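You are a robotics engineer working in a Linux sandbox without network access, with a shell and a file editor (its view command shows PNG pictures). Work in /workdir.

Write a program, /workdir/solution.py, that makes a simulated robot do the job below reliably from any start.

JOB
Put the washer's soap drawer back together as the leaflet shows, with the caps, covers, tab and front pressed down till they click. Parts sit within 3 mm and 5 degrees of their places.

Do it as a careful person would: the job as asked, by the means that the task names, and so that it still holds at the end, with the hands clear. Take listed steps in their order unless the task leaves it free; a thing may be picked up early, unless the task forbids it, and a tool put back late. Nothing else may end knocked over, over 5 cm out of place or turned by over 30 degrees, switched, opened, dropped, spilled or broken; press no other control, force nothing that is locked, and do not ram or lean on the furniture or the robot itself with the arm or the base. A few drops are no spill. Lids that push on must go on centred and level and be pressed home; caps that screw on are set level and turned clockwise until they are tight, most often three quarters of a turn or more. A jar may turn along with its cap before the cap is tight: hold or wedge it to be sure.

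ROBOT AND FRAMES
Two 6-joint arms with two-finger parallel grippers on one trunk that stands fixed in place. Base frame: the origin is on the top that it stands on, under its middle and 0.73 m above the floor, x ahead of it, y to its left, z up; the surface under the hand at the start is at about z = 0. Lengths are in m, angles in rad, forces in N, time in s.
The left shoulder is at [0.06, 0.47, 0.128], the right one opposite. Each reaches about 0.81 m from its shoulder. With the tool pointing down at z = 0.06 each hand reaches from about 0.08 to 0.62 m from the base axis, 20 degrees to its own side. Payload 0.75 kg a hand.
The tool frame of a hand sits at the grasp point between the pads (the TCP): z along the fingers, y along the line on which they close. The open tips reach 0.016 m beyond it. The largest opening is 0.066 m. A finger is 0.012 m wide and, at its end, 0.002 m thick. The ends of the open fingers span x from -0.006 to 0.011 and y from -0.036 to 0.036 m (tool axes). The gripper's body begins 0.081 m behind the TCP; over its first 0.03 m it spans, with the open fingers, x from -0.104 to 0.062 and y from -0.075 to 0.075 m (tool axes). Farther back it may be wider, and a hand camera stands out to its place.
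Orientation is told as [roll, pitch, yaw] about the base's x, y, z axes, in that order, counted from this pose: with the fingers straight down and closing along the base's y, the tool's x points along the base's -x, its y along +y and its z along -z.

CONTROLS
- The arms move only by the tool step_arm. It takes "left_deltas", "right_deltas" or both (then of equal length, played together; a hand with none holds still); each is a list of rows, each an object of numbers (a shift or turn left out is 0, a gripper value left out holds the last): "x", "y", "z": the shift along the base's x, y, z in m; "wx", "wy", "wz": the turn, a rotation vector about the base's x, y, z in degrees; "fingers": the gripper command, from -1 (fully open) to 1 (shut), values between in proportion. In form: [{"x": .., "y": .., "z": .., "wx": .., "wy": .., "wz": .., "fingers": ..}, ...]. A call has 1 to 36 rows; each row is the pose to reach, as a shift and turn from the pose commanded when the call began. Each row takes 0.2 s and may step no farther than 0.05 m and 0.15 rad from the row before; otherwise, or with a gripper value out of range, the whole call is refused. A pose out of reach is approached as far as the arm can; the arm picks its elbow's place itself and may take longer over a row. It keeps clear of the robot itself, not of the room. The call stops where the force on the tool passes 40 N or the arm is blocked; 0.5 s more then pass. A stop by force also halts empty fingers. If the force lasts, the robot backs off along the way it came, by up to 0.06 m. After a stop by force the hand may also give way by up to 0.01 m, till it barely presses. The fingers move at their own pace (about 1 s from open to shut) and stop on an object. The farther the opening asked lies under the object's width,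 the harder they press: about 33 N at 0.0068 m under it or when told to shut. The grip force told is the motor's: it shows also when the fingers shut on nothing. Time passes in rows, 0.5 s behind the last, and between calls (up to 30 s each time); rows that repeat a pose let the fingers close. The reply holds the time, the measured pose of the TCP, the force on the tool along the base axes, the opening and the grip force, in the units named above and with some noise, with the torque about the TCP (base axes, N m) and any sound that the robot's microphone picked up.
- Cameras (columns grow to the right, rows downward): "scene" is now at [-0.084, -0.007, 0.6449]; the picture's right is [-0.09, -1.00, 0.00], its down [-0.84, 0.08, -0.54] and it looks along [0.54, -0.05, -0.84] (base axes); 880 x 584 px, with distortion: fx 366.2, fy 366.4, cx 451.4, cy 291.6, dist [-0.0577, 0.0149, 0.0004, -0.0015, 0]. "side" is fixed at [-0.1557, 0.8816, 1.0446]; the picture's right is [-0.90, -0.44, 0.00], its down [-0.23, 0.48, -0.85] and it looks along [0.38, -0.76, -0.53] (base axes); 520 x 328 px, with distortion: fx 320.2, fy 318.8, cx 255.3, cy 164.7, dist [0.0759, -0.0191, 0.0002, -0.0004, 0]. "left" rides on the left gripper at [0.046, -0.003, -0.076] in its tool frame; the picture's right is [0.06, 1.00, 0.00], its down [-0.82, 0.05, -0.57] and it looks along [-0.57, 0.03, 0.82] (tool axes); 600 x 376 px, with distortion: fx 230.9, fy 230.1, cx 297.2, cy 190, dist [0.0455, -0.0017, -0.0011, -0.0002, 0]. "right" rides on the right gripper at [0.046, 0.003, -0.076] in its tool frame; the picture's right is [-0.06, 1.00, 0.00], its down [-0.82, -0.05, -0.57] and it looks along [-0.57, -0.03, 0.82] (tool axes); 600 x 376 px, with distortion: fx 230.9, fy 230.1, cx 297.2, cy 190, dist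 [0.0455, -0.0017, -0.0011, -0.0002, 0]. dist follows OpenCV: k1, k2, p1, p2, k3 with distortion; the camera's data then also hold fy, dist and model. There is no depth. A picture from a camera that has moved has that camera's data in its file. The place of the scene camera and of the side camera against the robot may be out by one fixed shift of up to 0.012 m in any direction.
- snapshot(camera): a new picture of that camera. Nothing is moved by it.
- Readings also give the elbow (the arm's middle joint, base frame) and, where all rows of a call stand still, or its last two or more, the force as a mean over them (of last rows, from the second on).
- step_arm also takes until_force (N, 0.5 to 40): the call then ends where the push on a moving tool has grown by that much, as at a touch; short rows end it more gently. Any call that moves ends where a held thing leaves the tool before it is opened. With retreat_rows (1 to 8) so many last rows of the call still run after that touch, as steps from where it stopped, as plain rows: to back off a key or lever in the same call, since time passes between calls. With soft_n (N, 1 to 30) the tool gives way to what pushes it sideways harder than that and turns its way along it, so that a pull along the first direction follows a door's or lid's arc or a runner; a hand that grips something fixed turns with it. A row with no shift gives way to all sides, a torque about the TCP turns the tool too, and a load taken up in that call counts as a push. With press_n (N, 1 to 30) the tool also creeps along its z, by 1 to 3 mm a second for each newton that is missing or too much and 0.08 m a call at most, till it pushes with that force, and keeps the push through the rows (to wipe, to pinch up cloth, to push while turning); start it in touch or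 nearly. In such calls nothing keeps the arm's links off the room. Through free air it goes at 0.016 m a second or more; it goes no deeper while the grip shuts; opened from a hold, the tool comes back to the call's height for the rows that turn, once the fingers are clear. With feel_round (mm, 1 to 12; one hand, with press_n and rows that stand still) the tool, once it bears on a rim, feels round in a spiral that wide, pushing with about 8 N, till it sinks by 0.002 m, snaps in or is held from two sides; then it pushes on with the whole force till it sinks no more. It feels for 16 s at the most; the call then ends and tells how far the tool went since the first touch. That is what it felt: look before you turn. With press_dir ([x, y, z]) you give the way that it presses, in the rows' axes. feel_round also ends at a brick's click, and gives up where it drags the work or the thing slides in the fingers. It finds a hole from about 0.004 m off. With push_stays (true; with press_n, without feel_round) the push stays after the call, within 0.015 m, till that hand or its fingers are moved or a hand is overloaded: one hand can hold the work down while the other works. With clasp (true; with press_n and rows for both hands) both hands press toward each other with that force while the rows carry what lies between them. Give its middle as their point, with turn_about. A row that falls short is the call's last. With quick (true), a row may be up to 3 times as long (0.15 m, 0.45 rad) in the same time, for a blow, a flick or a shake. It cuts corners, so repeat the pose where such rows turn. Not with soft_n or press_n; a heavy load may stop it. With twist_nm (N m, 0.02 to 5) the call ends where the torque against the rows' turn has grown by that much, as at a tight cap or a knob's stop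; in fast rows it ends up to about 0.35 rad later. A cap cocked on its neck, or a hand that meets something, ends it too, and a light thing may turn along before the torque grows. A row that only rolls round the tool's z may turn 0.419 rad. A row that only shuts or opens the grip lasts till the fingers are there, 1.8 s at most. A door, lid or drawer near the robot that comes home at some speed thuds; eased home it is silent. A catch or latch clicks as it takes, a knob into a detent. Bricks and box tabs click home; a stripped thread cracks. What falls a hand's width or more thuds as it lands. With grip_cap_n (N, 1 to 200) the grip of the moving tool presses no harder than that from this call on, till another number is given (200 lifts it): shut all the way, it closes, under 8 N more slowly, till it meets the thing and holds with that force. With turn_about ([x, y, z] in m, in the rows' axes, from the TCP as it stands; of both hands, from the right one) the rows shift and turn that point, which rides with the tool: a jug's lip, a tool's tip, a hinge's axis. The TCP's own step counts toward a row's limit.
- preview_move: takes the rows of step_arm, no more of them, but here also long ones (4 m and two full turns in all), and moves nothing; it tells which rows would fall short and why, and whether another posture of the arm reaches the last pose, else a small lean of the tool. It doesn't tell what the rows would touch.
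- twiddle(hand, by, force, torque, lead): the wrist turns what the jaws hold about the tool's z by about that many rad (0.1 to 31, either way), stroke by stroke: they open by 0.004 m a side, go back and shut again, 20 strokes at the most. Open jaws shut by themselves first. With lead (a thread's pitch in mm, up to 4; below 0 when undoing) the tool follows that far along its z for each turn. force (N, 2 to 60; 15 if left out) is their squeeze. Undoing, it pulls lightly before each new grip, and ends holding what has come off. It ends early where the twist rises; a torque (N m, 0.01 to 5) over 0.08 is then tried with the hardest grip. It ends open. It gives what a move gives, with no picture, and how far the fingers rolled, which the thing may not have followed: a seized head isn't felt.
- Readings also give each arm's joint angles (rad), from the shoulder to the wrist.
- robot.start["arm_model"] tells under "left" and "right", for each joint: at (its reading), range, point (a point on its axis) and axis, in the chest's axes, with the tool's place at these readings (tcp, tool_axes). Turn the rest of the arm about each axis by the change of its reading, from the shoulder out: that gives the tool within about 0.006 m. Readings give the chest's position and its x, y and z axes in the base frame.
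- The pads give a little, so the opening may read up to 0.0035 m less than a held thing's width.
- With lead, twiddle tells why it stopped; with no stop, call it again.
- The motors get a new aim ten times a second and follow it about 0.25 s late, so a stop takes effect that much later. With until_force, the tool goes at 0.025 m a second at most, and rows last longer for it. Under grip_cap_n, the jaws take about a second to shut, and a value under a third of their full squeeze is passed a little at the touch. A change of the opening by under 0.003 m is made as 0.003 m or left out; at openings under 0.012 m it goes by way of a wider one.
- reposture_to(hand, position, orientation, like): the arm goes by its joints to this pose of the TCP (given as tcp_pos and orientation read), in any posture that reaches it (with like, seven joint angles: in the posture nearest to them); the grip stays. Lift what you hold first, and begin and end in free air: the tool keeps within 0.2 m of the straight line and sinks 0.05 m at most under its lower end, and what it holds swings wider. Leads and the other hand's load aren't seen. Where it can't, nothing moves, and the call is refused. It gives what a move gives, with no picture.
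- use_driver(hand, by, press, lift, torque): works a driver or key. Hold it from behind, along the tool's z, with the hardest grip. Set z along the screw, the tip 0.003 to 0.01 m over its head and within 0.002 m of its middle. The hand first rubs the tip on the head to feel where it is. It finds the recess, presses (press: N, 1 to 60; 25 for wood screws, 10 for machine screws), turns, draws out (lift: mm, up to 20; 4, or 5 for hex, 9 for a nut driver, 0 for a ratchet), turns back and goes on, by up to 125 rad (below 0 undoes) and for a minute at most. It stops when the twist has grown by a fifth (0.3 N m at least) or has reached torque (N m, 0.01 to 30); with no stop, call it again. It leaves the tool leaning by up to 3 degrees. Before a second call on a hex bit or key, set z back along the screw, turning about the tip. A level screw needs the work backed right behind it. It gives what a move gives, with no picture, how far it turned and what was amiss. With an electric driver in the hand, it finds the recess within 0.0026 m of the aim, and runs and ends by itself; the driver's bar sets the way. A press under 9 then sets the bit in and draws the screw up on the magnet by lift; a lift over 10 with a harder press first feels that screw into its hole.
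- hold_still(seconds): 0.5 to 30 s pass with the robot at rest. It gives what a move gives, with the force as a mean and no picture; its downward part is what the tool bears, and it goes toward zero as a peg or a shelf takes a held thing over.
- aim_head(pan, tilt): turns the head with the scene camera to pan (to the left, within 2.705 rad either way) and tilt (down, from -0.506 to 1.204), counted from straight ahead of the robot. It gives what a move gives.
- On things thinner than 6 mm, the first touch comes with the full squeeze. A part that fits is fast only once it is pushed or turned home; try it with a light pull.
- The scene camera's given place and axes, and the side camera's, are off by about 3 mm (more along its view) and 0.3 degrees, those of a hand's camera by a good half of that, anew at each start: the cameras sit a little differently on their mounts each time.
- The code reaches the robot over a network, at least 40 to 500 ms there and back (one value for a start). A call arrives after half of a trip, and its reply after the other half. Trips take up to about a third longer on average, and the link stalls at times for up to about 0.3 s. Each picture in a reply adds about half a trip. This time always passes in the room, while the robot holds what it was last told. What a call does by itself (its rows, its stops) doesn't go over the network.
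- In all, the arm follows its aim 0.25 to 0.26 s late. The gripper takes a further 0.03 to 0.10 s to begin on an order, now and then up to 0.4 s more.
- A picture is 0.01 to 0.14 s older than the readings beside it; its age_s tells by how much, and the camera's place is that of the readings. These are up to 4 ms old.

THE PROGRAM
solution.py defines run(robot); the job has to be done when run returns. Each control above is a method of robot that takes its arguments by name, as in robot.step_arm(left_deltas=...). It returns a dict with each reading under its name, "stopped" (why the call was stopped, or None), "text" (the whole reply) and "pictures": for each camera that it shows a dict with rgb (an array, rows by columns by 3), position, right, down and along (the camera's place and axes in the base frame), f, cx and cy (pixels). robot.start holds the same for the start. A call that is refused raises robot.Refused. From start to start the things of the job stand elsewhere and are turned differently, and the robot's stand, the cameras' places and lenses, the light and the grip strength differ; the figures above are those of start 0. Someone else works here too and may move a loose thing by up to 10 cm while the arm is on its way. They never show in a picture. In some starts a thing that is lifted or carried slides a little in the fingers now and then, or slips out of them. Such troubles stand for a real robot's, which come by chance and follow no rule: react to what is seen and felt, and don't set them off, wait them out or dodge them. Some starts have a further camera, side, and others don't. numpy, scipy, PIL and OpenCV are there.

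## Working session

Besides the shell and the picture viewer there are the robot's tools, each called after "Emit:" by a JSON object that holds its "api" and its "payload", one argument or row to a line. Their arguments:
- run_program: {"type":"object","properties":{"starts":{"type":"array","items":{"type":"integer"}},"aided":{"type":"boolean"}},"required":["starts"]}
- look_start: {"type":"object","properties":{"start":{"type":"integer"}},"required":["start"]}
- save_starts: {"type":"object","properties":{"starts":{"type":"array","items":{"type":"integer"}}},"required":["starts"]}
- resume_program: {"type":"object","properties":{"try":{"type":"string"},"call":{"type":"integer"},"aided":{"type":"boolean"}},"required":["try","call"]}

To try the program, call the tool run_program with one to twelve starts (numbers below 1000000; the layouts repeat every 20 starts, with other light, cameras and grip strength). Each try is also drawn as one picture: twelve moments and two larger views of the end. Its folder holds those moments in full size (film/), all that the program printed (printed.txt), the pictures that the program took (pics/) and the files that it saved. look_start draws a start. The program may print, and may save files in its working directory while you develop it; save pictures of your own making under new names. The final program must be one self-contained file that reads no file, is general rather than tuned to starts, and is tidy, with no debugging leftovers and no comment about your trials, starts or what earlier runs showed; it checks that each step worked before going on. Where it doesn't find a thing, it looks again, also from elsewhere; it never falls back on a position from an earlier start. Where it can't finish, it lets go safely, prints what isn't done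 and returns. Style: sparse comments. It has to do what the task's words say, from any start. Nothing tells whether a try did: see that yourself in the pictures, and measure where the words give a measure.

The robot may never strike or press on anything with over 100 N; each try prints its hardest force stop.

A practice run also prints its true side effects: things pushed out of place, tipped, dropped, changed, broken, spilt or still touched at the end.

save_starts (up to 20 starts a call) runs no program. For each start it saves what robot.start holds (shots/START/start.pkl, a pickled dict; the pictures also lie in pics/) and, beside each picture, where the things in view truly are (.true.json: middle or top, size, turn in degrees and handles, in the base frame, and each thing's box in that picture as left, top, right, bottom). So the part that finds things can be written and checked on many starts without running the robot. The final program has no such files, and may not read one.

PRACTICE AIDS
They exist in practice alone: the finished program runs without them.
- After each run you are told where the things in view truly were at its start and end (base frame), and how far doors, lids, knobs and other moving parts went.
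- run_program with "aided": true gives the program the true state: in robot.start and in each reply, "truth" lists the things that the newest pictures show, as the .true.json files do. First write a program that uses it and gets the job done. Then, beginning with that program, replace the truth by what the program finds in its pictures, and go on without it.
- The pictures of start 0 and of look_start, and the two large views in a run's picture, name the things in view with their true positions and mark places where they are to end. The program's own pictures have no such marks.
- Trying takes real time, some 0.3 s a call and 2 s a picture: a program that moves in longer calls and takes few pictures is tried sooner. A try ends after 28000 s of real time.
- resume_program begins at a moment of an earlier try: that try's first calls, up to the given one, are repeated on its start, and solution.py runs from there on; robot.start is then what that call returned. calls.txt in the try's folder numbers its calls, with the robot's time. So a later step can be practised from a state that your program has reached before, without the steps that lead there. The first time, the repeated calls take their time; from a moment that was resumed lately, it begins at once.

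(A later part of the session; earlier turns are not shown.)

```bash
cd /workdir; wc -l dev/src/*.py; cat dev/build.sh; cat dev/all.py
```

```text
  104 dev/src/1_geometry.py
  145 dev/src/2_shapes.py
  224 dev/src/3_pictures.py
  109 dev/src/4_things.py
  260 dev/src/5_arms.py
  282 dev/src/6_world.py
  164 dev/src/7_plans.py
  302 dev/src/8_job.py
 1590 total
#!/bin/bash
# build.sh [extra.py ...] : development build; build.sh final : the program alone
cd /workdir/dev
if [ "$1" = final ]; then cat src/[1-9]_*.py > ../solution.py; else cat src/[1-9]_*.py debug.py "$@" > ../solution.py; fi
python3 -m py_compile ../solution.py && wc -l ../solution.py
def main(job): only(job, ['cap','cover','gate','cup','tab','panel'])
```

```bash
cd /workdir; cat dev/src/1_*.py dev/src/2_*.py
```

```text
"""Puts a washer's soap drawer together in the order of its leaflet.

Every part is found and tracked by fitting its edges in the pictures. One filter joins these fits and learns
how far the arms' readings are out. While one hand sets a part in, the other hand's camera watches from the side.
"""
import copy
import itertools
import re

import cv2
import numpy as np
from scipy.linalg import block_diag
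from scipy.spatial.transform import Rotation

MM, DEG = 0.001, np.pi / 180
X, Y, Z = np.eye(3)


class Trouble(Exception):
    """A step did not work out."""


# ---------------------------------------------------------------- poses

def pose(p=(0, 0, 0), R=np.eye(3)):
    T = np.eye(4)
    T[:3, :3], T[:3, 3] = R, p
    return T


def inv(T):
    return pose(-T[:3, :3].T @ T[:3, 3], T[:3, :3].T)


def skew(v):
    return np.array([[0, -v[2], v[1]], [v[2], 0, -v[0]], [-v[1], v[0], 0]])


def turn(v):
    angle = np.sqrt(np.dot(v, v)) + 1e-12
    K = skew(v) / angle
    return np.eye(3) + np.sin(angle) * K + (1 - np.cos(angle)) * K @ K


def turn_of(R):
    return Rotation.from_matrix(R[:3, :3]).as_rotvec()


def twist(d):
    return pose(d[:3], turn(d[3:6]))


def twist_of(T):
    return np.r_[T[:3, 3], turn_of(T)]


def adjoint(T):
    R = T[:3, :3]
    return np.block([[R, skew(T[:3, 3]) @ R], [np.zeros((3, 3)), R]])


def apply(T, P):
    return np.asarray(P) @ T[:3, :3].T + T[:3, 3]


def norm(v):
    return np.linalg.norm(v, axis=-1)


def unit(v):
    return v / (norm(v)[..., None] + 1e-12)


def shifted(T, d):
    return pose(T[:3, 3] + d, T[:3, :3])


def backed(T, distance):
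    return T @ pose(-distance * Z)


def yaw_of(T):
    return np.arctan2(T[..., 1, 0] - T[..., 0, 1], T[..., 0, 0] + T[..., 1, 1])


def angle_between(a, b):
    return np.arccos(np.clip(unit(a) @ unit(b), -1, 1))


def righting(a, b):
    """The least turn that takes direction a to direction b."""
    return turn(unit(np.cross(a, b)) * angle_between(a, b))


def variances(shift, angle):
    return np.diag(np.r_[np.ones(3) * shift * MM, np.ones(3) * angle * DEG] ** 2)


def spread(T, pivot, shift, angle):
    """Covariance, in the axes of pose T, of shifts (mm) along and turns (degrees) about the base's axes at pivot."""
    M = adjoint(inv(T) @ pose(pivot))
    return M @ variances(shift, angle) @ M.T


# ---------------------------------------------------------------- shapes

class Shape:
    """Boxes (x0, x1, y0, y1, z0, z1, bevel), upright rods (x, y, radius, z0, z1, bevel) and holes, in mm.

    hue is (angle, half width, least saturation) for a coloured thing; a grey one has at most the saturation tint.
    Edges below floor or within a circle of corners are too unsharp to be used.
    """

    def __init__(self, boxes=(), rods=(), holes=(), step=2.5, hue=None, tint=0.3, pale=False, floor=-1, corners=()):
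        self.boxes = np.array(boxes, float).reshape(-1, 7) * MM
        self.rods = np.array(rods, float).reshape(-1, 6) * MM
        self.hue, self.tint, self.pale, self.step = hue, tint, pale, step * MM
        rows = [self.box_edges(b) for b in self.boxes]
        for x, y, r, z0, z1, bevel in self.rods:
            rows += [self.ring(x, y, r, z1, bevel, 1, 1), self.ring(x, y, r, z0, bevel, -1, 1)]
        E = np.vstack(rows)
        self.points = E[:, :3]
        self.centre = (self.points.min(0) + self.points.max(0)) / 2
        self.size = np.ptp(self.points, axis=0)
        aside = 0.3 * MM * (E[:, 3:6] - E[:, 6:9])
        keep = (self.distance(E[:, :3] + aside) > 0) & (self.distance(E[:, :3] - aside) > 0) & (E[:, 2] > floor * MM)
        for x, y, r in corners:
            keep &= norm(E[:, :2] / MM - (x, y)) > r
        self.edges = np.vstack([E[keep]] + [self.ring(x * MM, 0, r * MM, z * MM, 0, 1, -1) for x, r, z in holes])
        self.is_hole = np.arange(len(self.edges)) >= keep.sum()

    def with_solid(self, other, at):
        """This shape, partly hidden by another one at a shift."""
        both = copy.copy(self)
        both.boxes = np.vstack([self.boxes, other.boxes + np.r_[np.repeat(at, 2), 0]])
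        both.rods = np.vstack([self.rods, other.rods + np.r_[at[:2], 0, at[2], at[2], 0]])
        return both

    def box_edges(self, b):
        """Rows of point, the normals of its two faces, and bevel."""
        span, rows = b[:6].reshape(3, 2), []
        for (d, i, j), si, sj in itertools.product(((0, 2, 1), (1, 2, 0), (2, 0, 1)), (0, 1), (0, 1)):
            length = span[d, 1] - span[d, 0] - 2 * b[6]
            n = max(1, int(length / self.step))
            E = np.zeros((n, 10))
            E[:, d] = span[d, 0] + b[6] + (np.arange(n) + 0.5) / n * length
            E[:, i], E[:, j] = span[i, si], span[j, sj]
            E[:, 3 + i], E[:, 6 + j], E[:, 9] = 2 * si - 1, 2 * sj - 1, b[6]
            rows.append(E)
        return np.vstack(rows)

    def ring(self, x, y, r, z, bevel, up, out):
        a = np.linspace(0, 2 * np.pi, max(16, int(2 * np.pi * r / self.step)), endpoint=False)
        E = np.zeros((len(a), 10))
        E[:, 0], E[:, 1], E[:, 2] = x + r * np.cos(a), y + r * np.sin(a), z
        E[:, 5], E[:, 6], E[:, 7], E[:, 9] = up, out * np.cos(a), out * np.sin(a), bevel
        return E

    def distance(self, P):
        """How far points are outside the shape; below zero inside."""
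        b, c, P = self.boxes, self.rods, P[:, None]
        boxes = np.maximum(b[:, 0:6:2] - P, P - b[:, 1:6:2])
        rods = np.stack([norm(P[..., :2] - c[:, :2]) - c[:, 2], np.maximum(c[:, 3] - P[..., 2], P[..., 2] - c[:, 4])], 2)
        return np.hstack([norm(np.maximum(d, 0)) + np.minimum(d.max(2), 0) for d in (boxes, rods)]).min(1)

    def hides(self, eye, P, grow):
        """Which of the points P lie behind the shape, seen from eye."""
        d = P - eye
        d = np.where(abs(d) < 1e-9, 1e-9, d)
        g = grow - self.boxes[:, 6:] * 0.3 * (grow < 0)
        t0, t1 = (self.boxes[:, 0:6:2] - g - eye) / d[:, None], (self.boxes[:, 1:6:2] + g - eye) / d[:, None]
        near, far = np.minimum(t0, t1).max(2), np.maximum(t0, t1).min(2)
        hit = ((near < far) & (near < 1) & (far > 0)).any(1)
        for x, y, r, z0, z1, bevel in self.rods:
            g = grow - bevel * 0.3 * (grow < 0)
            e = eye[:2] - (x, y)
            a, b = (d[:, :2] ** 2).sum(1), d[:, :2] @ e
            root = b * b - a * (e @ e - (r + g) ** 2)
            s = np.sqrt(np.maximum(root, 0))
            t0, t1 = (z0 - g - eye[2]) / d[:, 2], (z1 + g - eye[2]) / d[:, 2]
            near, far = np.maximum((-b - s) / a, np.minimum(t0, t1)), np.minimum((s - b) / a, np.maximum(t0, t1))
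            hit |= (root > 0) & (near < far) & (near < 1) & (far > 0)
        return hit

    def contour(self, eye, thin=1):
        """The edge points seen from eye, their directions and outward normals, and which are outline or top."""
        E, hole = self.edges[::thin], self.is_hole[::thin]
        P, A, B, r = E[:, :3], E[:, 3:6], E[:, 6:9], E[:, 9:]
        D, V = np.cross(A, B), unit(eye - P)
        sees_a, sees_b = (A * V).sum(1) > 0, (B * V).sum(1) > 0
        outline = sees_a != sees_b
        N = unit(np.cross(D, V))
        N *= np.sign((N * np.where(outline[:, None], A + B, B)).sum(1))[:, None]
        Q = P + r * (np.where(outline[:, None], N, (A + B) * np.sqrt(0.5)) - A - B)
        sharp = outline | sees_a & (r[:, 0] < 1.05 * MM)
        rows = [(Q, D, N, outline, sees_a & (A[:, 2] > 0.5), hole, sharp)]
        for (x, y, radius, z0, z1, bevel), side in itertools.product(self.rods, (-1, 1)):
            e = eye[:2] - (x, y)
            a = np.arctan2(e[1], e[0]) + side * np.arccos(radius / max(norm(e), radius))
            z = np.linspace(z0 + bevel, z1 - bevel, 14)[1:-1:thin]
            n, yes = np.tile([np.cos(a), np.sin(a), 0], (len(z), 1)), np.ones(len(z), bool)
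            rows.append((n * radius + (x, y, 0) + np.outer(z, Z), n * 0 + Z, n, yes, ~yes, ~yes,
                         yes & (norm(e) > 1.5 * radius)))
        Q, D, N, outline, top, hole, ok = (np.concatenate(c) for c in zip(*rows))
        ok[ok] = ~self.hides(eye, Q[ok], -0.15 * MM)
        Q, D, N, outline, top, hole = (c[ok] for c in (Q, D, N, outline, top, hole))
        if self.hue:
            outline &= hole | ~self.hides(eye, 3 * (Q + 1.2 * MM * N) - 2 * eye, -0.15 * MM)
        return Q, D, N, outline, top


def tube(x0, x1, y0, y1, z0, z1, wall, bevel=0.0):
    return [(x0, x0 + wall, y0, y1, z0, z1, bevel), (x1 - wall, x1, y0, y1, z0, z1, bevel),
            (x0, x1, y0, y0 + wall, z0, z1, bevel), (x0, x1, y1 - wall, y1, z0, z1, bevel)]


def tub_shape():
    boxes = tube(-104, 116, -92, 92, 0, 58, 2.8) + tube(53.8, 82.8, -11.5, 11.5, 0, 54.6, 3)
    boxes += [(-103, 115, -91, 91, 0, 4, 0), (-2.9, 0, -30, 30, 0, 57.8, 0), (27.1, 30, -91, -30, 0, 57.8, 0)]
    for side, slot in ((1, 58.15), (-1, 81.25)):
        boxes += [(-103, 115, *sorted((side * 28.75, side * 31.65)), 0, 57.9, 0)]
        boxes += tube(-116, -102.2, *sorted((side * 41.6, side * 68.6)), 0, 46.2, 2)
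        for x, (y0, y1) in itertools.product((slot - 5.4, slot + 2.8), ((30, 36.6), (84.3, 91))):
            boxes += [(x, x + 2.6, *sorted((side * y0, side * y1)), 0, 52.8, 0.3)]
    boxes += [(-4.6, -1.8, y0, y1, 0, 30, 0.3) for y0, y1 in ((30, 36.6), (84.3, 91))]
    rods = [(x, y, 4.5, 0, 41, 1.5) for x, y in POSTS]
    return Shape(boxes, rods, pale=True, floor=12, corners=[(x, y, 6) for x in (-102, 116) for y in (-92, 92)])


def cover_shape(length, hue):
    x = length / 2
    boxes = [(-x, x, -29.5, 29.5, 8, 10, 0), (2 - x, x - 2, -27.5, 27.5, 0, 8.5, 0), (-3, 25, -6, 6, 6, 26, 2)]
    return Shape(boxes, holes=[(25 - x, 15, 10)], hue=hue)


def cup_shape():
    boxes = tube(-47.5, 47.5, -28, 28, 0, 44, 2.6, 0.8) + [(35.5, 47.5, -13, 13, 30, 74, 2), (-46, 46, -27, 27, 0, 2, 0)]
    return Shape(boxes, [(-12.1, 0, 4, 0, 34, 0.8)], floor=4, corners=[(x, y, 6) for x in (-47, 47) for y in (-28, 28)])


def panel_shape():
    boxes = [(-12.1, 3.9, -100, 100, 0, 82, 3), (-12.5, -11, -60, 60, 11, 34, 0)]
    boxes += [box for y in (-65, 45) for box in ((3, 12.8, y, y + 20, 52, 58, 0.3), (8.8, 12.8, y, y + 20, 14, 57, 0.3))]
    return Shape(boxes, step=3, tint=0.55)


POSTS = ((-29.6, 0), (0.45, -60.4))
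```

```bash
cd /workdir; cat dev/src/3_*.py dev/src/4_*.py
```

```text
# ---------------------------------------------------------------- pictures

def camera_pose(picture):
    u, _, vt = np.linalg.svd(np.array([picture["right"], picture["down"], picture["along"]]).T)
    return pose(picture["position"], u @ vt)


class View:
    """A picture taken from pose T; free marks the pixels that the hands do not cover."""

    def __init__(self, picture, T, balance=1.0):
        self.T = T
        self.image = cv2.GaussianBlur(np.float32(picture["rgb"] * balance), (0, 0), 0.6)
        self.f = np.array([picture["f"], picture.get("fy", picture["f"])])
        self.c = np.array([picture["cx"], picture["cy"]])
        self.dist = np.array(picture.get("dist", [0] * 5), float)
        self.free = np.zeros(self.image.shape[:2], np.uint8)
        self.free[4:-4, 4:-4] = 1

    def project(self, P):
        """The pixels of points given in the camera's axes."""
        z = np.maximum(P[..., 2], 0.005)
        x, y = P[..., 0] / z, P[..., 1] / z
        k1, k2, p1, p2, _ = self.dist.tolist()
        r = np.minimum(x * x + y * y, 3.0)
        k = 1 + r * (k1 + k2 * r) + 2 * (p1 * y + p2 * x)
        return np.stack([x * k + p2 * r, y * k + p1 * r], -1) * self.f + self.c

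    def pixels(self, P):
        return self.project(apply(inv(self.T), P))

    def on_plane(self, uv, z):
        K = np.array([[self.f[0], 0, self.c[0]], [0, self.f[1], self.c[1]], [0, 0, 1]])
        xy = cv2.undistortPoints(np.array(uv, float).reshape(-1, 1, 2), K, self.dist).reshape(-1, 2)
        d = np.c_[xy, np.ones(len(xy))] @ self.T[:3, :3].T
        return self.T[:3, 3] + d * ((z - self.T[2, 3]) / np.minimum(d[:, 2], -1e-3))[:, None]

    def index(self, uv):
        h, w = self.free.shape
        return np.clip(uv[..., 1] + 0.5, 0, h - 1).astype(int), np.clip(uv[..., 0] + 0.5, 0, w - 1).astype(int)

    def sees(self, uv):
        return self.free[self.index(uv)] > 0

    def sample(self, uv):
        uv = np.float32(uv)
        return cv2.remap(self.image, uv[..., 0], uv[..., 1], cv2.INTER_LINEAR, borderMode=cv2.BORDER_REPLICATE)

    def cover(self, P):
        """Takes the hull of the points P out of use."""
        P = apply(inv(self.T), P)
        if (P[:, 2] > 0.01).sum() > 2:
            hull = cv2.convexHull(np.int32(np.clip(self.project(P[P[:, 2] > 0.01]), -5000, 5000)))
            cv2.fillConvexPoly(self.free, hull, 0)
            cv2.polylines(self.free, [hull], True, 0, 6)


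def colour_match(rgb, shape):
    """How well colours suit a shape, from 0 to 1."""
    hsv = cv2.cvtColor(np.ascontiguousarray(rgb, np.float32), cv2.COLOR_RGB2HSV)
    if not shape.hue:
        return np.clip((shape.tint - hsv[..., 1]) / 0.1, 0, 1)
    angle, width, least = shape.hue
    off = abs((hsv[..., 0] - angle + 180) % 360 - 180)
    return np.clip((width - off) / 10 + 0.5, 0, 1) * np.clip((hsv[..., 1] - least) / 0.12 + 0.5, 0, 1)


def edge_candidates(view, shape, uv, n, outline, top, reach, most=5):
    """Places and strengths of the likeliest edges along each normal n."""
    s = np.arange(-reach - 3, reach + 3.01, 0.5)
    line, side = uv[:, None] + s[:, None] * n[:, None], n[:, None, ::-1] * (1, -1)
    c = (view.sample(line) + view.sample(line + side) + view.sample(line - side)) / 3
    step = c[:, 7:-5] - c[:, 5:-7]
    g = norm(step) / np.sqrt(3)
    w = g / (g + 4 + 0.05 * c[:, 6:-6].mean(2))
    m = colour_match(c, shape)
    if shape.hue:
        inner, outer = np.maximum(m[:, 2:-10], m[:, :-12]), np.minimum(m[:, 10:-2], m[:, 12:])
        w *= inner * np.where(outline[:, None], 1 - 0.75 * outer, 0.7 * outer)
    else:
        w *= m[:, 3:-9] * np.where(shape.pale & top[:, None] & (step.sum(2) > 0), 0.25, 1)
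    a, b, e = g[:, :-2], g[:, 1:-1], g[:, 2:]
    w = w[:, 1:-1] * ((b > a) & (b >= e))
    at = s[7:-7] + 0.25 * (a - e) / np.minimum(a - 2 * b + e, -1e-6)
    best = np.argsort(-w, axis=1)[:, :most]
    at, w = np.take_along_axis(at, best, 1), np.take_along_axis(w, best, 1)
    at = np.where(w > 0, at, 0)
    return at, w ** 2 * view.sees(uv[:, None] + at[..., None] * n[:, None])


def trace(view, shape, T, others=(), thin=1):
    """A shape's visible edge points: pixels, normals, outline and top flags, and how they move with its pose."""
    C = inv(view.T) @ T
    Q, D, N, outline, top = shape.contour(inv(C)[:3, 3], thin)
    P = apply(C, Q)
    uv = view.project(P)
    ok = view.sees(uv) & (P[:, 2] > 0.02)
    for other, place in others:
        O = inv(place) @ view.T
        ok[ok] = ~other.hides(O[:3, 3], apply(O, P[ok] * 0.98), 0.7 * MM)
    Q, D, N, outline, top, P, uv = (a[ok] for a in (Q, D, N, outline, top, P, uv))
    G = np.stack([view.project(P + 1e-5 * axis) - uv for axis in C[:3, :3].T], 2) / 1e-5
    n = unit(np.einsum("nij,nj->ni", G, D))[:, ::-1] * (1, -1)
    J = np.einsum("ni,nij->nj", n, G)
    sign = np.sign((J * N).sum(1))[:, None]
    return uv, n * sign, outline, top, np.c_[J * sign, np.cross(Q, J * sign), outline | top]


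def settle(J, at, w, info, offset, d, widths):
    """Soft assignment of edges under a shrinking window, from several seeds d at once."""
    JJ = (J[:, :, None] * J[:, None]).reshape(len(J), -1)
    for width in widths:
        r = np.float32(at - (d @ J.T)[..., None])
        p = w * np.exp(r * r * np.float32(-0.5 / width ** 2))
        total = p.sum(2)
        scale = 0.15 / width ** 2 / (total + 0.08)
        H = ((total * scale) @ JJ).reshape(-1, *info.shape) + info
        d = d + np.linalg.solve(H, (((p * r).sum(2) * scale) @ J - (d + offset) @ info)[..., None])[..., 0]
    support = 0.15 * np.log1p(total / 0.08).sum(1)
    return d, support, support - 0.5 * ((d + offset) @ info * (d + offset)).sum(1), H


class Fit:
    """A pose with its covariance, how many edge points should show, the share of them found, and their support."""

    def __init__(self, T, cov=None, count=0, share=0.0, support=0.0, score=-np.inf):
        self.T, self.cov, self.count, self.share, self.support, self.score = T, cov, count, share, support, score


def fit(view, shape, T0, cov, others=()):
    """The pose near T0 (covariance cov, in its own axes) at which a shape best suits the picture.

    A seventh unknown lets all edges swell or shrink with the camera's blur.
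    """
    cov = block_diag(cov, 0.3 ** 2)
    info, best, starts = np.linalg.inv(cov), Fit(T0), [T0]
    uv, n, outline, top, J = trace(view, shape, T0, others, 1 + len(shape.edges) // 700)
    if len(J) < 8:
        return best
    reach = int(min(40, 3 * np.sqrt(np.percentile((J @ cov * J).sum(1), 80))))
    if reach > 5:
        at, w = edge_candidates(view, shape, uv, n, outline, top, reach)
        d = np.random.default_rng(0).normal(size=(20 + 2 * reach, 7)) @ np.linalg.cholesky(cov).T
        d *= np.minimum(1, 0.8 * reach / np.percentile(abs(d @ J.T), 80, axis=1))[:, None]
        d[0] = 0
        d, _, score, _ = settle(J, at, w, info, 0, d, np.repeat([min(5, reach / 3), min(4, reach / 3), 2.5, 2, 1.5, 1.2], 2))
        picks = []
        for e in d[np.argsort(-score)]:
            if len(picks) < 3 and all(np.sqrt(np.mean((J @ (e - p)) ** 2)) > 1.5 for p in picks):
                picks.append(e)
        starts = [T0 @ twist(e) for e in picks]
    for T in starts:
        for span, widths in ((6, [2.5, 2, 2, 1.5, 1.5, 1, 1]), (3, [1, 1, 0.7, 0.7, 0.7])):
            uv, n, outline, top, J = trace(view, shape, T, others)
            if len(J) < 8:
                break
            at, w = edge_candidates(view, shape, uv, n, outline, top, span)
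            d, support, score, H = settle(J, at, w, info, np.r_[twist_of(inv(T0) @ T), 0], np.zeros((1, 7)), widths)
            T = T @ twist(d[0])
        else:
            found = ((abs(at - (J @ d[0])[:, None]) < 1.0) & (w > 0.1)).any(1)
            share = found[outline].sum() / max(outline.sum(), 8) if shape.hue else found.mean()
            if score[0] > best.score:
                best = Fit(T, np.linalg.inv(H[0])[:6, :6], len(found), share, support[0], score[0])
    return best


def edge_maps(view, shape, match, slack):
    """For eight directions, how strong an edge lies near each pixel."""
    image = match[..., None] * 100 if shape.hue else view.image
    gx, gy = (cv2.Sobel(image, cv2.CV_32F, *d).reshape(image.shape) / 4 for d in ((1, 0), (0, 1)))
    xx, yy, xy = (gx * gx).mean(2), (gy * gy).mean(2), (gx * gy).mean(2)
    g, direction = np.sqrt(xx + yy), np.arctan2(2 * xy, xx - yy)
    strength = g / (g + (40 if shape.hue else 6 + 0.08 * image.mean(2))) * view.free
    maps = [cv2.dilate(strength * np.float32(np.cos(direction - k * np.pi / 4).clip(0) ** 2), np.ones((3, 3)))
            for k in range(8)]
    return np.array([cv2.GaussianBlur(m, (0, 0), slack) for m in maps])


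def search(view, shape, rests, level, allowed, most=6):
    """Likely poses of a shape that rests on a level in one of the given turns, where allowed(points) lets it."""
    match = colour_match(view.image, shape)
    body = cv2.erode(np.uint8(match > 0.5) & view.free, np.ones((3, 3)))
    pixels = np.argwhere(body)[:, ::-1]
    length = max(shape.size)
    cell = np.clip(length / 35, 0.003, 0.008)
    found, maps = [], None
    for rest in rests if len(pixels) else ():
        height = np.ptp(shape.points @ rest[2]) / 2 + level
        spots = view.on_plane(pixels, height)
        spots = np.unique(np.round(spots[allowed(spots), :2] / cell), axis=0) * cell
        spots = np.c_[spots, np.full(len(spots), height)]
        if not len(spots):
            continue
        far = norm(spots.mean(0) - view.T[:3, 3])
        if maps is None:
            maps = edge_maps(view, shape, match, 0.5 * cell * view.f[0] / far)
        tiles = np.unique(np.floor(spots / (0.33 * far)), axis=0, return_inverse=True)[1].ravel()
        radius = np.hypot(*((shape.points - shape.centre) @ rest[:2].T).T).max()
        for yaw in np.linspace(0, 2 * np.pi, int(np.clip(np.pi * radius / cell, 16, 72)), endpoint=False):
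            R = turn(yaw * Z) @ rest
            for tile in range(tiles.max() + 1):
                here = spots[tiles == tile]
                eye = (view.T[:3, 3] - here.mean(0)) @ R + shape.centre
                Q, D, _, outline, _ = shape.contour(eye, 1 + len(shape.edges) // 250)
                Q, D = ((a[outline] if shape.hue else a) @ R.T for a in (Q - shape.centre, D))
                along = view.pixels(here.mean(0) + Q + MM * D) - view.pixels(here.mean(0) + Q)
                bins = np.round(np.arctan2(along[:, 0], -along[:, 1]) / (np.pi / 8)).astype(int) % 8
                for thin, keep in ((1 + len(Q) // 32, 24), (1, 2)):
                    at = view.index(view.pixels(here[:, None] + Q[::thin]))
                    n = at[0].shape[1] + 1
                    score = maps[(bins[::thin], *at)].sum(1) / np.sqrt(n * (view.free[at].sum(1) + 0.3 * n))
                    order = np.argsort(-score)[:keep]
                    here, score = here[order], score[order]
                found += [(s, pose(spot - R @ shape.centre, R)) for s, spot in zip(score, here)]
    picks, probes = [], shape.centre + (np.eye(3) - 1 / 3) * shape.size * (1 if len(shape.boxes) else Z)
    for _, T in sorted(found, key=lambda f: -f[0]):
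        if all(norm(apply(T, probes) - apply(other, probes)).max() > 2.5 * cell for other in picks):
            picks.append(T)
            if len(picks) == most:
                break
    return picks


# ---------------------------------------------------------------- things

UPRIGHT = [np.eye(3)]


def tipped(axis, *degrees):
    return [turn(a * DEG * axis) for a in degrees]


class Grip:
    """Where fingers take a thing, the axis on which they close, its width there and their gap from it, in mm."""

    def __init__(self, point, axis, width, cost=0, gap=6):
        self.point, self.axis, self.width, self.cost = np.array(point) * MM, axis, width * MM, cost
        self.opening, self.square = (width + 2 * gap) * MM, max(abs(axis)) > 0.99


class Thing:
    """A shape and, once found, its pose T: in the base frame, or in that of its holder.

    It can be set down in the turns stands, and may also be found in the turns lies; spins counts the turns about its z
    that look alike. A part has a seat (mm) in its host and begins to enter it at the height travel above that.
    If it clicks, it has a button: the point to be pressed on.
    """

    def __init__(self, name, shape, stands=UPRIGHT, lies=(), spins=1, host=None, seat=(0, 0, 0), travel=0, grips=(),
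                 button=None):
        self.name, self.shape, self.stands, self.lies, self.spins, self.host = name, shape, stands, lies, spins, host
        self.seat, self.travel, self.grips = pose(np.array(seat) * MM), travel * MM, grips
        self.button = None if button is None else np.array(button) * MM
        self.round, self.looks = not len(shape.boxes), shape
        self.T = self.holder = self.span = None
        self.last_seen, self.inspected, self.top_known, self.home = np.array([0.35, 0, 0]), False, False, False

    def place(self):
        return self.holder.place() @ self.T if self.holder else self.T

    def goal(self):
        return self.host.place() @ self.seat

    def middle(self):
        return self.last_seen if self.T is None else apply(self.place(), self.shape.centre)

    def lowest(self, T):
        return apply(T, self.shape.points)[:, 2].min()

    def spun(self, T):
        return [T @ pose(R=turn(2 * np.pi * k / self.spins * Z)) for k in range(self.spins)]

    def spun_like(self, T, goal):
        return min(self.spun(T), key=lambda S: norm(turn_of(inv(S) @ goal)))

    def is_near(self, T, goal, shift, angle):
        """Whether the poses T and goal differ by less than so many mm and degrees, spins aside."""
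        askew = angle_between(T[:3, 2], goal[:3, 2]) if self.round else norm(turn_of(inv(self.spun_like(T, goal)) @ goal))
        return norm(apply(T, self.shape.centre) - apply(goal, self.shape.centre)) < shift * MM and askew < angle * DEG

    def is_seated(self, T):
        return self.host is not None and self.host.T is not None and self.is_near(T, self.goal(), 3, 5)


def cap(name, radius, height, hue, host, seat, travel):
    return Thing(name, Shape(rods=[(0, 0, radius, 0, height, 1.5)], hue=hue, step=2), tipped(Y, 0, 90), (), 24,
                 host, seat, travel, [Grip((0, 0, height - 13), Y, 2 * radius)], (0, 0, height))


def cover(name, length, hue, tub, y):
    return Thing(name, cover_shape(length, hue), UPRIGHT, tipped(Y, 20, -20) + tipped(X, 25, -25), 1,
                 tub, (length / 2 - 102, y, 51), 7, [Grip((9, 0, 17), Y, 12)], (4, 0, 26))


def gate(name, tub, x, y):
    shape = Shape([(-2, 2, -28, 28, 0, 52, 0), (-6, 6, -12, 12, 51, 72, 1.5)], hue=(266, 24, 0.25))
    return Thing(name, shape, tipped(Y, 86), tipped(Y, 0, 35, 65, 105), 2, tub, (x, y, 4), 54,
                 [Grip((0, 0, 61), X, 12), Grip((0, 0, 63), Y, 24, 1)])


def liquid_cup(tub):
    return Thing("liquid cup", cup_shape(), tipped(X, 0, 90, -90), tipped(Y, 90, -90, -160), 1, tub, (-53, 60.4, 4), 54,
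                 [Grip((41.5, 0, 62), Y, 26), Grip((41.5, 0, 62), X, 12, 1)])


def release_tab(tub):
    shape = Shape([(-21, 21, -14, 14, 14, 28, 2.5), (-10.5, 10.5, -7.5, 7.5, 0, 15, 0.5)], hue=(24, 14, 0.62), step=2)
    return Thing("release tab", shape, tipped(X, 0, 90), tipped(X, 67, 180) + tipped(Y, 55, 90), 2, tub, (68.3, 0, 41), 14,
                 [Grip((0, 0, 20), Y, 28), Grip((0, 0, 20), X, 42, 1)], (0, 0, 28))


def front_panel(tub):
    """Face up it can only be taken aslant by an edge, with one fingertip slid under it."""
    grips = [Grip((-4.1, 0, 70), X, 16)] + [Grip((9, y, 49), Y, 20, 2) for y in (-55, 55)]
    grips += [Grip((-1.3, y, z), turn(a * DEG * Y) @ X, 14, 6, 3) for z, a in ((6.6, 38), (75.4, -38)) for y in (-20, 20)]
    return Thing("front panel", panel_shape(), tipped(Y, 0, -90, 180), tipped(Y, 90, 30, -30, 62, -62), 1,
                 tub, (-120.5, 0, 2), 30, grips, (-4.1, 0, 82))


def make_things():
    """The tub, the leaflet, and the parts in the leaflet's order."""
    tub = Thing("tub", tub_shape())
    leaflet = Thing("leaflet", Shape([(0, 3, -210, 210, 0, 306, 0)], step=8, pale=True), tipped(Y, 29))
    cup = liquid_cup(tub)
    teal, yellow, blue, green = (180, 16, 0.25), (50, 14, 0.35), (210, 16, 0.42), (125, 35, 0.25)
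    parts = [cap(f"{column} cap", 10, 42, teal, tub, (*post, 6), 35) for column, post in zip(("bleach", "softener"), POSTS)]
    parts += [cover("softener cover", 130, blue, tub, -60.4), cover("bleach cover", 100, green, tub, 0),
              gate("right gate", tub, 81.25, -60.4), gate("left gate", tub, 58.15, 60.4), cup,
              release_tab(tub), cap("short cap", 9, 36, yellow, cup, (-12.1, 0, 6), 28), front_panel(tub)]
    return tub, leaflet, parts
```

```bash
cd /workdir; cat dev/src/5_*.py
```

```text
# ---------------------------------------------------------------- arms

JOINTS = [0, 1, 3, 4, 5, 6]
DOWN = np.diag([-1.0, 1, -1])
OPEN = 0.066
REACH = 0.584  # from shoulder to wrist
LINK, MAST = 0.045, 0.055  # radii
PLAY = np.array([5, 10, 7, 3, 3, 5]) * 0.001  # how far friction lets each joint trail its aim
STIFFNESS = np.array([250, 250, 250, 80, 80, 80])  # N m per rad
TOUCH = 8  # N; friction alone reads less
PAD = np.array([2.5, 0, 11.5]) * MM
TIP = np.array([2.5, 0, 15.5]) * MM
# A finger's cross-sections: x from and to, y from and to (beyond half the opening), at z.
BLADE = np.array([(-3, 8, 0, 2.5, 15.5), (-13, 22, 4, 19.5, -42)]) * MM
ROOT = np.array([(-14, 25, 4, 28, -45), (-15, 25, 5, 42, -70)]) * MM
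BODY = np.array([(-104, 62, -75, 75, -81), (-104, 62, -75, 75, -111)]) * MM
LENS = np.array([(36, 62, -13, 13, -70), (36, 62, -13, 13, -81)]) * MM


def tapered(sections, levels, across):
    """Points on the solid between two cross-sections."""
    return np.array([(x, y, z) for x0, x1, y0, y1, z in np.linspace(*sections, levels)
                     for x in np.linspace(x0, x1, across[0]) for y in np.linspace(y0, y1, across[1])])


FINGER_POINTS = tapered(BLADE, 13, (3, 2)), tapered(ROOT, 2, (2, 3))
BODY_POINTS = tapered(BODY, 2, (6, 6)), tapered(LENS, 2, (2, 2))


def hand_solids(width):
    fingers = [(P + width / 2 * Y) * (1, side, 1) for side in (1, -1) for P in FINGER_POINTS]
    return fingers + list(BODY_POINTS)


HAND = np.vstack(hand_solids(OPEN))


def lean(T):
    return np.arccos(np.clip(-T[..., 2, 2], -1, 1))


def pointing(p, yaw, tilt=0.0):
    """A tool pose whose fingers lean out toward yaw."""
    return pose(p, turn(yaw * Z) @ turn(-tilt * Y) @ DOWN)


class Arm:
    """Moves a hand to true poses, allowing for its readings' errors and for the play that friction leaves."""

    def __init__(self, robot, name, side):
        self.robot, self.name, self.side = robot, name, side
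        start, model = robot.start, robot.start["arm_model"][name]
        chest = np.array(start["chest position"])
        self.at, self.limits = np.array(model["at"])[JOINTS], np.array(model["range"])[JOINTS]
        self.axes, self.pivots = unit(np.array(model["axis"], float)[JOINTS]), np.array(model["point"])[JOINTS] + chest
        u, _, vt = np.linalg.svd(np.array(model["tool_axes"]).T)
        self.home = pose(np.array(model["tcp"]) + chest, u @ vt)
        self.shoulder = self.pivots[1]
        self.errors, self.span = np.zeros(18), None  # of the joints, of the camera's mount, and the tool's sway
        self.read(start)
        self.command = self.forward(self.q)[0]
        self.mount = inv(self.command) @ camera_pose(start["pictures"][name])
        self.seen_at, self.view, self.balance, self.held, self.grip = self.q, None, None, None, None
        self.stopped = self.clicked = self.slipped = False
        self.sag, self.lead = np.array([0, 4, -10, -3, 2, 4]) * 0.001, np.zeros(6)
        self.rest = pointing((0.33, side * 0.47, 0.19), 0)

    def read(self, reply):
        R = Rotation.from_euler("xyz", reply[f"{self.name}_orientation"]).as_matrix() @ DOWN
        self.q = self.inverse(pose(reply[f"{self.name}_tcp_pos"], R), np.array(reply[f"{self.name}_joint angles"])[JOINTS])
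        self.width = reply[f"{self.name}_gripper_width"]
        self.force = np.array(reply[f"{self.name}_contact_force"])

    def forward(self, q):
        """The tool's pose, its Jacobian and the joints' places."""
        T, axes, pivots = np.eye(4), [], []
        for axis, pivot, angle in zip(self.axes, self.pivots, q - self.at):
            axes.append(T[:3, :3] @ axis)
            pivots.append(apply(T, pivot))
            R = turn(axis * angle)
            T = T @ pose(pivot - R @ pivot, R)
        T, axes, pivots = T @ self.home, np.array(axes), np.array(pivots)
        return T, np.vstack([np.cross(axes, T[:3, 3] - pivots).T, axes.T]), pivots

    def inverse(self, T, q):
        for _ in range(30):
            F, J, _ = self.forward(q)
            miss = np.r_[T[:3, 3] - F[:3, 3], turn_of(T[:3, :3] @ F[:3, :3].T)]
            step = np.linalg.solve(J.T @ J + 1e-7 * np.eye(6), J.T @ miss)
            q = q + step / max(1, abs(step).max() / 0.5)
            if abs(step).max() < 1e-3:
                break
        return q

    def tool(self):
        return self.forward(self.q + self.errors[:6])[0] @ twist(self.errors[12:])

    place = tool

    def camera(self):
        return self.tool() @ self.mount @ twist(self.errors[6:12])

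    def joints_for(self, T, near):
        return self.inverse(T @ inv(twist(self.errors[12:])), near + self.errors[:6]) - self.errors[:6]

    def outstretch(self, T):
        """From the shoulder to the wrist."""
        return T[..., :3, 3] - 0.2 * T[..., :3, 2] - self.shoulder

    def stretch(self, T):
        return norm(self.outstretch(T))

    def heading(self, T):
        """The tool's yaw, counted the way round that its wrist can turn, and the direction that the arm points in."""
        out = self.outstretch(T)
        ahead = np.arctan2(out[..., 1], out[..., 0])
        return ahead + (yaw_of(T[..., :3, :3] @ DOWN) - ahead + np.pi) % (2 * np.pi) - np.pi, ahead

    def between(self, A, B, shares):
        """Poses on the way from A to B, drawn in where they would be out of reach."""
        a, b, poses = self.heading(A)[0], self.heading(B)[0], []
        for s in shares:
            R = righting(-Z, A[:3, 2] * (1 - s) + B[:3, 2] * s) @ turn((a + (b - a) * s) * Z) @ DOWN
            T = pose(A[:3, 3] * (1 - s) + B[:3, 3] * s, R)
            out = self.outstretch(T)
            excess = norm(out[:2]) - np.sqrt(max(0.59 ** 2 - out[2] ** 2, 0))
            poses.append(shifted(T, -max(excess, 0) * unit(out * (1, 1, 0))))
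        return poses

    def links(self, T):
        """Points along the wrist and forearm with the tool at T."""
        out = self.outstretch(T)
        elbow = out / 2 + unit(np.cross(np.cross(out, Z), out)) * np.sqrt(max(0.303 ** 2 - out @ out / 4, 0))
        return self.shoulder + np.vstack([out + np.outer((0.08, 0.04), T[:3, 2]), np.linspace(out, elbow, 8)])

    def spheres(self, T):
        """Middles and radii of balls round the hand and the links."""
        hand, links = apply(T, HAND[::2]), self.links(T)
        return np.vstack([hand, links]), np.r_[np.full(len(hand), 0.008), np.full(len(links), LINK)]

    def clears_mast(self, T):
        middles, radii = self.spheres(T)
        return (norm(middles[:, :2]) - radii).min() > MAST

    def can_reach(self, T):
        yaw, ahead = self.heading(T)
        if not (0.22 < self.stretch(T) < REACH and abs(yaw - ahead) < 2.8 and self.clears_mast(T)):
            return False
        q = self.at
        for step in self.between(self.home, T, (0.25, 0.5, 0.75, 1)):
            q = self.joints_for(step, q)
        return bool(np.all((q > self.limits[:, 0] + 0.12) & (q < self.limits[:, 1] - 0.12))) and q[4] > 0.25

    def send(self, commands, width=None):
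        """Plays commanded poses, in as many calls as they need."""
        poses = [self.command]
        for T in commands:
            A = poses[-1]
            d, w = T[:3, 3] - A[:3, 3], turn_of(T[:3, :3] @ A[:3, :3].T)
            n = int(max(norm(d) / 0.048, norm(w) / 0.145)) + 1
            poses += [pose(A[:3, 3] + d * k / n, turn(w * k / n) @ A[:3, :3]) for k in range(1, n + 1)]
        grip = {} if width is None else {"fingers": float(np.clip(1 - 2 * width / OPEN, -1, 1))}
        for first in range(1, len(poses), 36):
            batch, A = poses[first:first + 36], self.command
            steps = [np.r_[T[:3, 3] - A[:3, 3], turn_of(T[:3, :3] @ A[:3, :3].T) / DEG].round(7).tolist() for T in batch]
            rows = [dict(zip(("x", "y", "z", "wx", "wy", "wz"), step), **grip) for step in steps]
            reply = self.robot.step_arm(**{f"{self.name}_deltas": rows})
            self.read(reply)
            text, self.command = reply["text"], batch[-1]
            for sound in re.findall("snap|click|pop", "".join(re.findall("heard:.*", text))):
                self.clicked = sound != "pop"
            self.slipped |= "left the tool" in text
            self.stopped = bool(reply["stopped"] or re.search("out of reach|leant on", text))
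            if reply["stopped"]:
                self.command = self.forward(self.q)[0]
            elif "out of reach" in text:
                self.command = self.forward(self.q + self.sag + self.lead * PLAY)[0]
            if self.stopped:
                break

    def follow(self, poses, width=None):
        """Leads each joint by its play through the poses, and learns how far the joints sag."""
        q, commands = self.q, []
        for T in poses:
            last, q = q, self.joints_for(T, q)
            self.lead = np.clip(self.lead + (q - last) / 0.003, -1, 1)
            commands.append(self.forward(q + self.sag + self.lead * PLAY)[0])
        self.send(commands + commands[-1:], width)
        self.check_free()
        self.sag += 0.4 * np.clip(q - self.q, -0.01, 0.01)

    def check_free(self):
        if self.stopped or self.force[2] > TOUCH or norm(self.force) > 2 * TOUCH:
            raise Trouble(f"the {self.name} hand was stopped on its way")

    def line(self, A, B, step=0.04):
        turning = abs(self.heading(B)[0] - self.heading(A)[0]) + angle_between(A[:3, 2], B[:3, 2])
        n = int(1.25 * max(norm(B[:3, 3] - A[:3, 3]) / step, turning / 0.125) + 1.9)
        s = np.linspace(0, 1, n + 1)[1:]
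        return self.between(A, B, s - 0.25 * np.sin(2 * np.pi * s) / (2 * np.pi) * (1 + 2 * (step < 0.02)))

    def move(self, T, width=None, step=0.04):
        self.follow(self.line(self.tool(), T, step), width)

    def slide(self, d, step=0.008):
        """Shifts the command without turning it, which disturbs the joints least."""
        n = int(norm(d) / step) + 1
        self.send([shifted(self.command, d * min(k / n, 1)) for k in range(1, n + 2)])

    def settle(self, T, tolerance, point=PAD, way=None):
        """Brings a point of the tool to where the pose T has it, always arriving from the same side and along way."""
        way = T[:3, 2] if way is None else way
        side = np.cross(Z, T[:3, 3] - self.shoulder)
        side *= 0.016 * np.copysign(1, side @ way if abs(side @ way) > 0.025 else self.lead[0])
        for gain in (1, 1, 0.8, 0.6, 0.5, 0.5, 0.5):
            now = self.tool()
            miss, askew = apply(T, point) - apply(now, point), turn_of(T[:3, :3] @ now[:3, :3].T)
            if norm(miss - 0.65 * way * (miss @ way)) < tolerance and norm(askew) < 0.008 + 8 * tolerance:
                return
            askew *= gain * (norm(askew) > 0.007)
            aim = pose(self.command[:3, 3] + gain * miss - np.cross(askew, now[:3, :3] @ point), turn(askew) @ self.command[:3, :3])
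            run_up = zip((1, 1, 0.6, 0.25, 0, 0, 0, 0), (1, 1, 0.75, 0.5, 0.3, 0.1, 0, 0))
            self.send([shifted(aim, -a * side - b * 0.010 * way) for a, b in run_up])
            self.check_free()

    def draw_back(self, d):
        """Shifts the hand, as far as it is within reach."""
        T = self.tool()
        self.slide(self.between(T, shifted(T, d), [1])[0][:3, 3] - T[:3, 3], 0.012)

    def lower(self, length, force):
        """Goes down until it has gone the length, bears with the force or hears a click."""
        top, sent, gone = self.tool()[2, 3], 0, 0
        while gone < length and self.force[2] < force and sent - gone < 0.025 and not self.clicked:
            step = 0.01 if sent and self.force[2] < 2.5 and length - gone > 0.016 else 0.005
            self.slide(-step * Z, 0.004)
            sent, gone = sent + step, top - self.tool()[2, 3]
            if self.stopped:
                break

    def press(self, most):
        """Bears straight down ever harder, until it hears a click."""
        start, q = self.command, self.inverse(self.command, self.q)
        per_newton = -self.forward(self.q)[1][2] / STIFFNESS
        for force in range(4, 60, 4):
            if self.clicked or self.force[2] > most:
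                break
            self.send([self.forward(q + force * per_newton)[0]] * 3)
            if self.stopped:
                return
        self.send([start] * 3)

    def ease(self):
        if self.force[2] > 3:
            self.slide((self.force[2] - 2) / 1500 * Z)

    def set_fingers(self, width):
        self.send([self.command] * (int(abs(width - self.width) / OPEN * 5) + 2), width)
```

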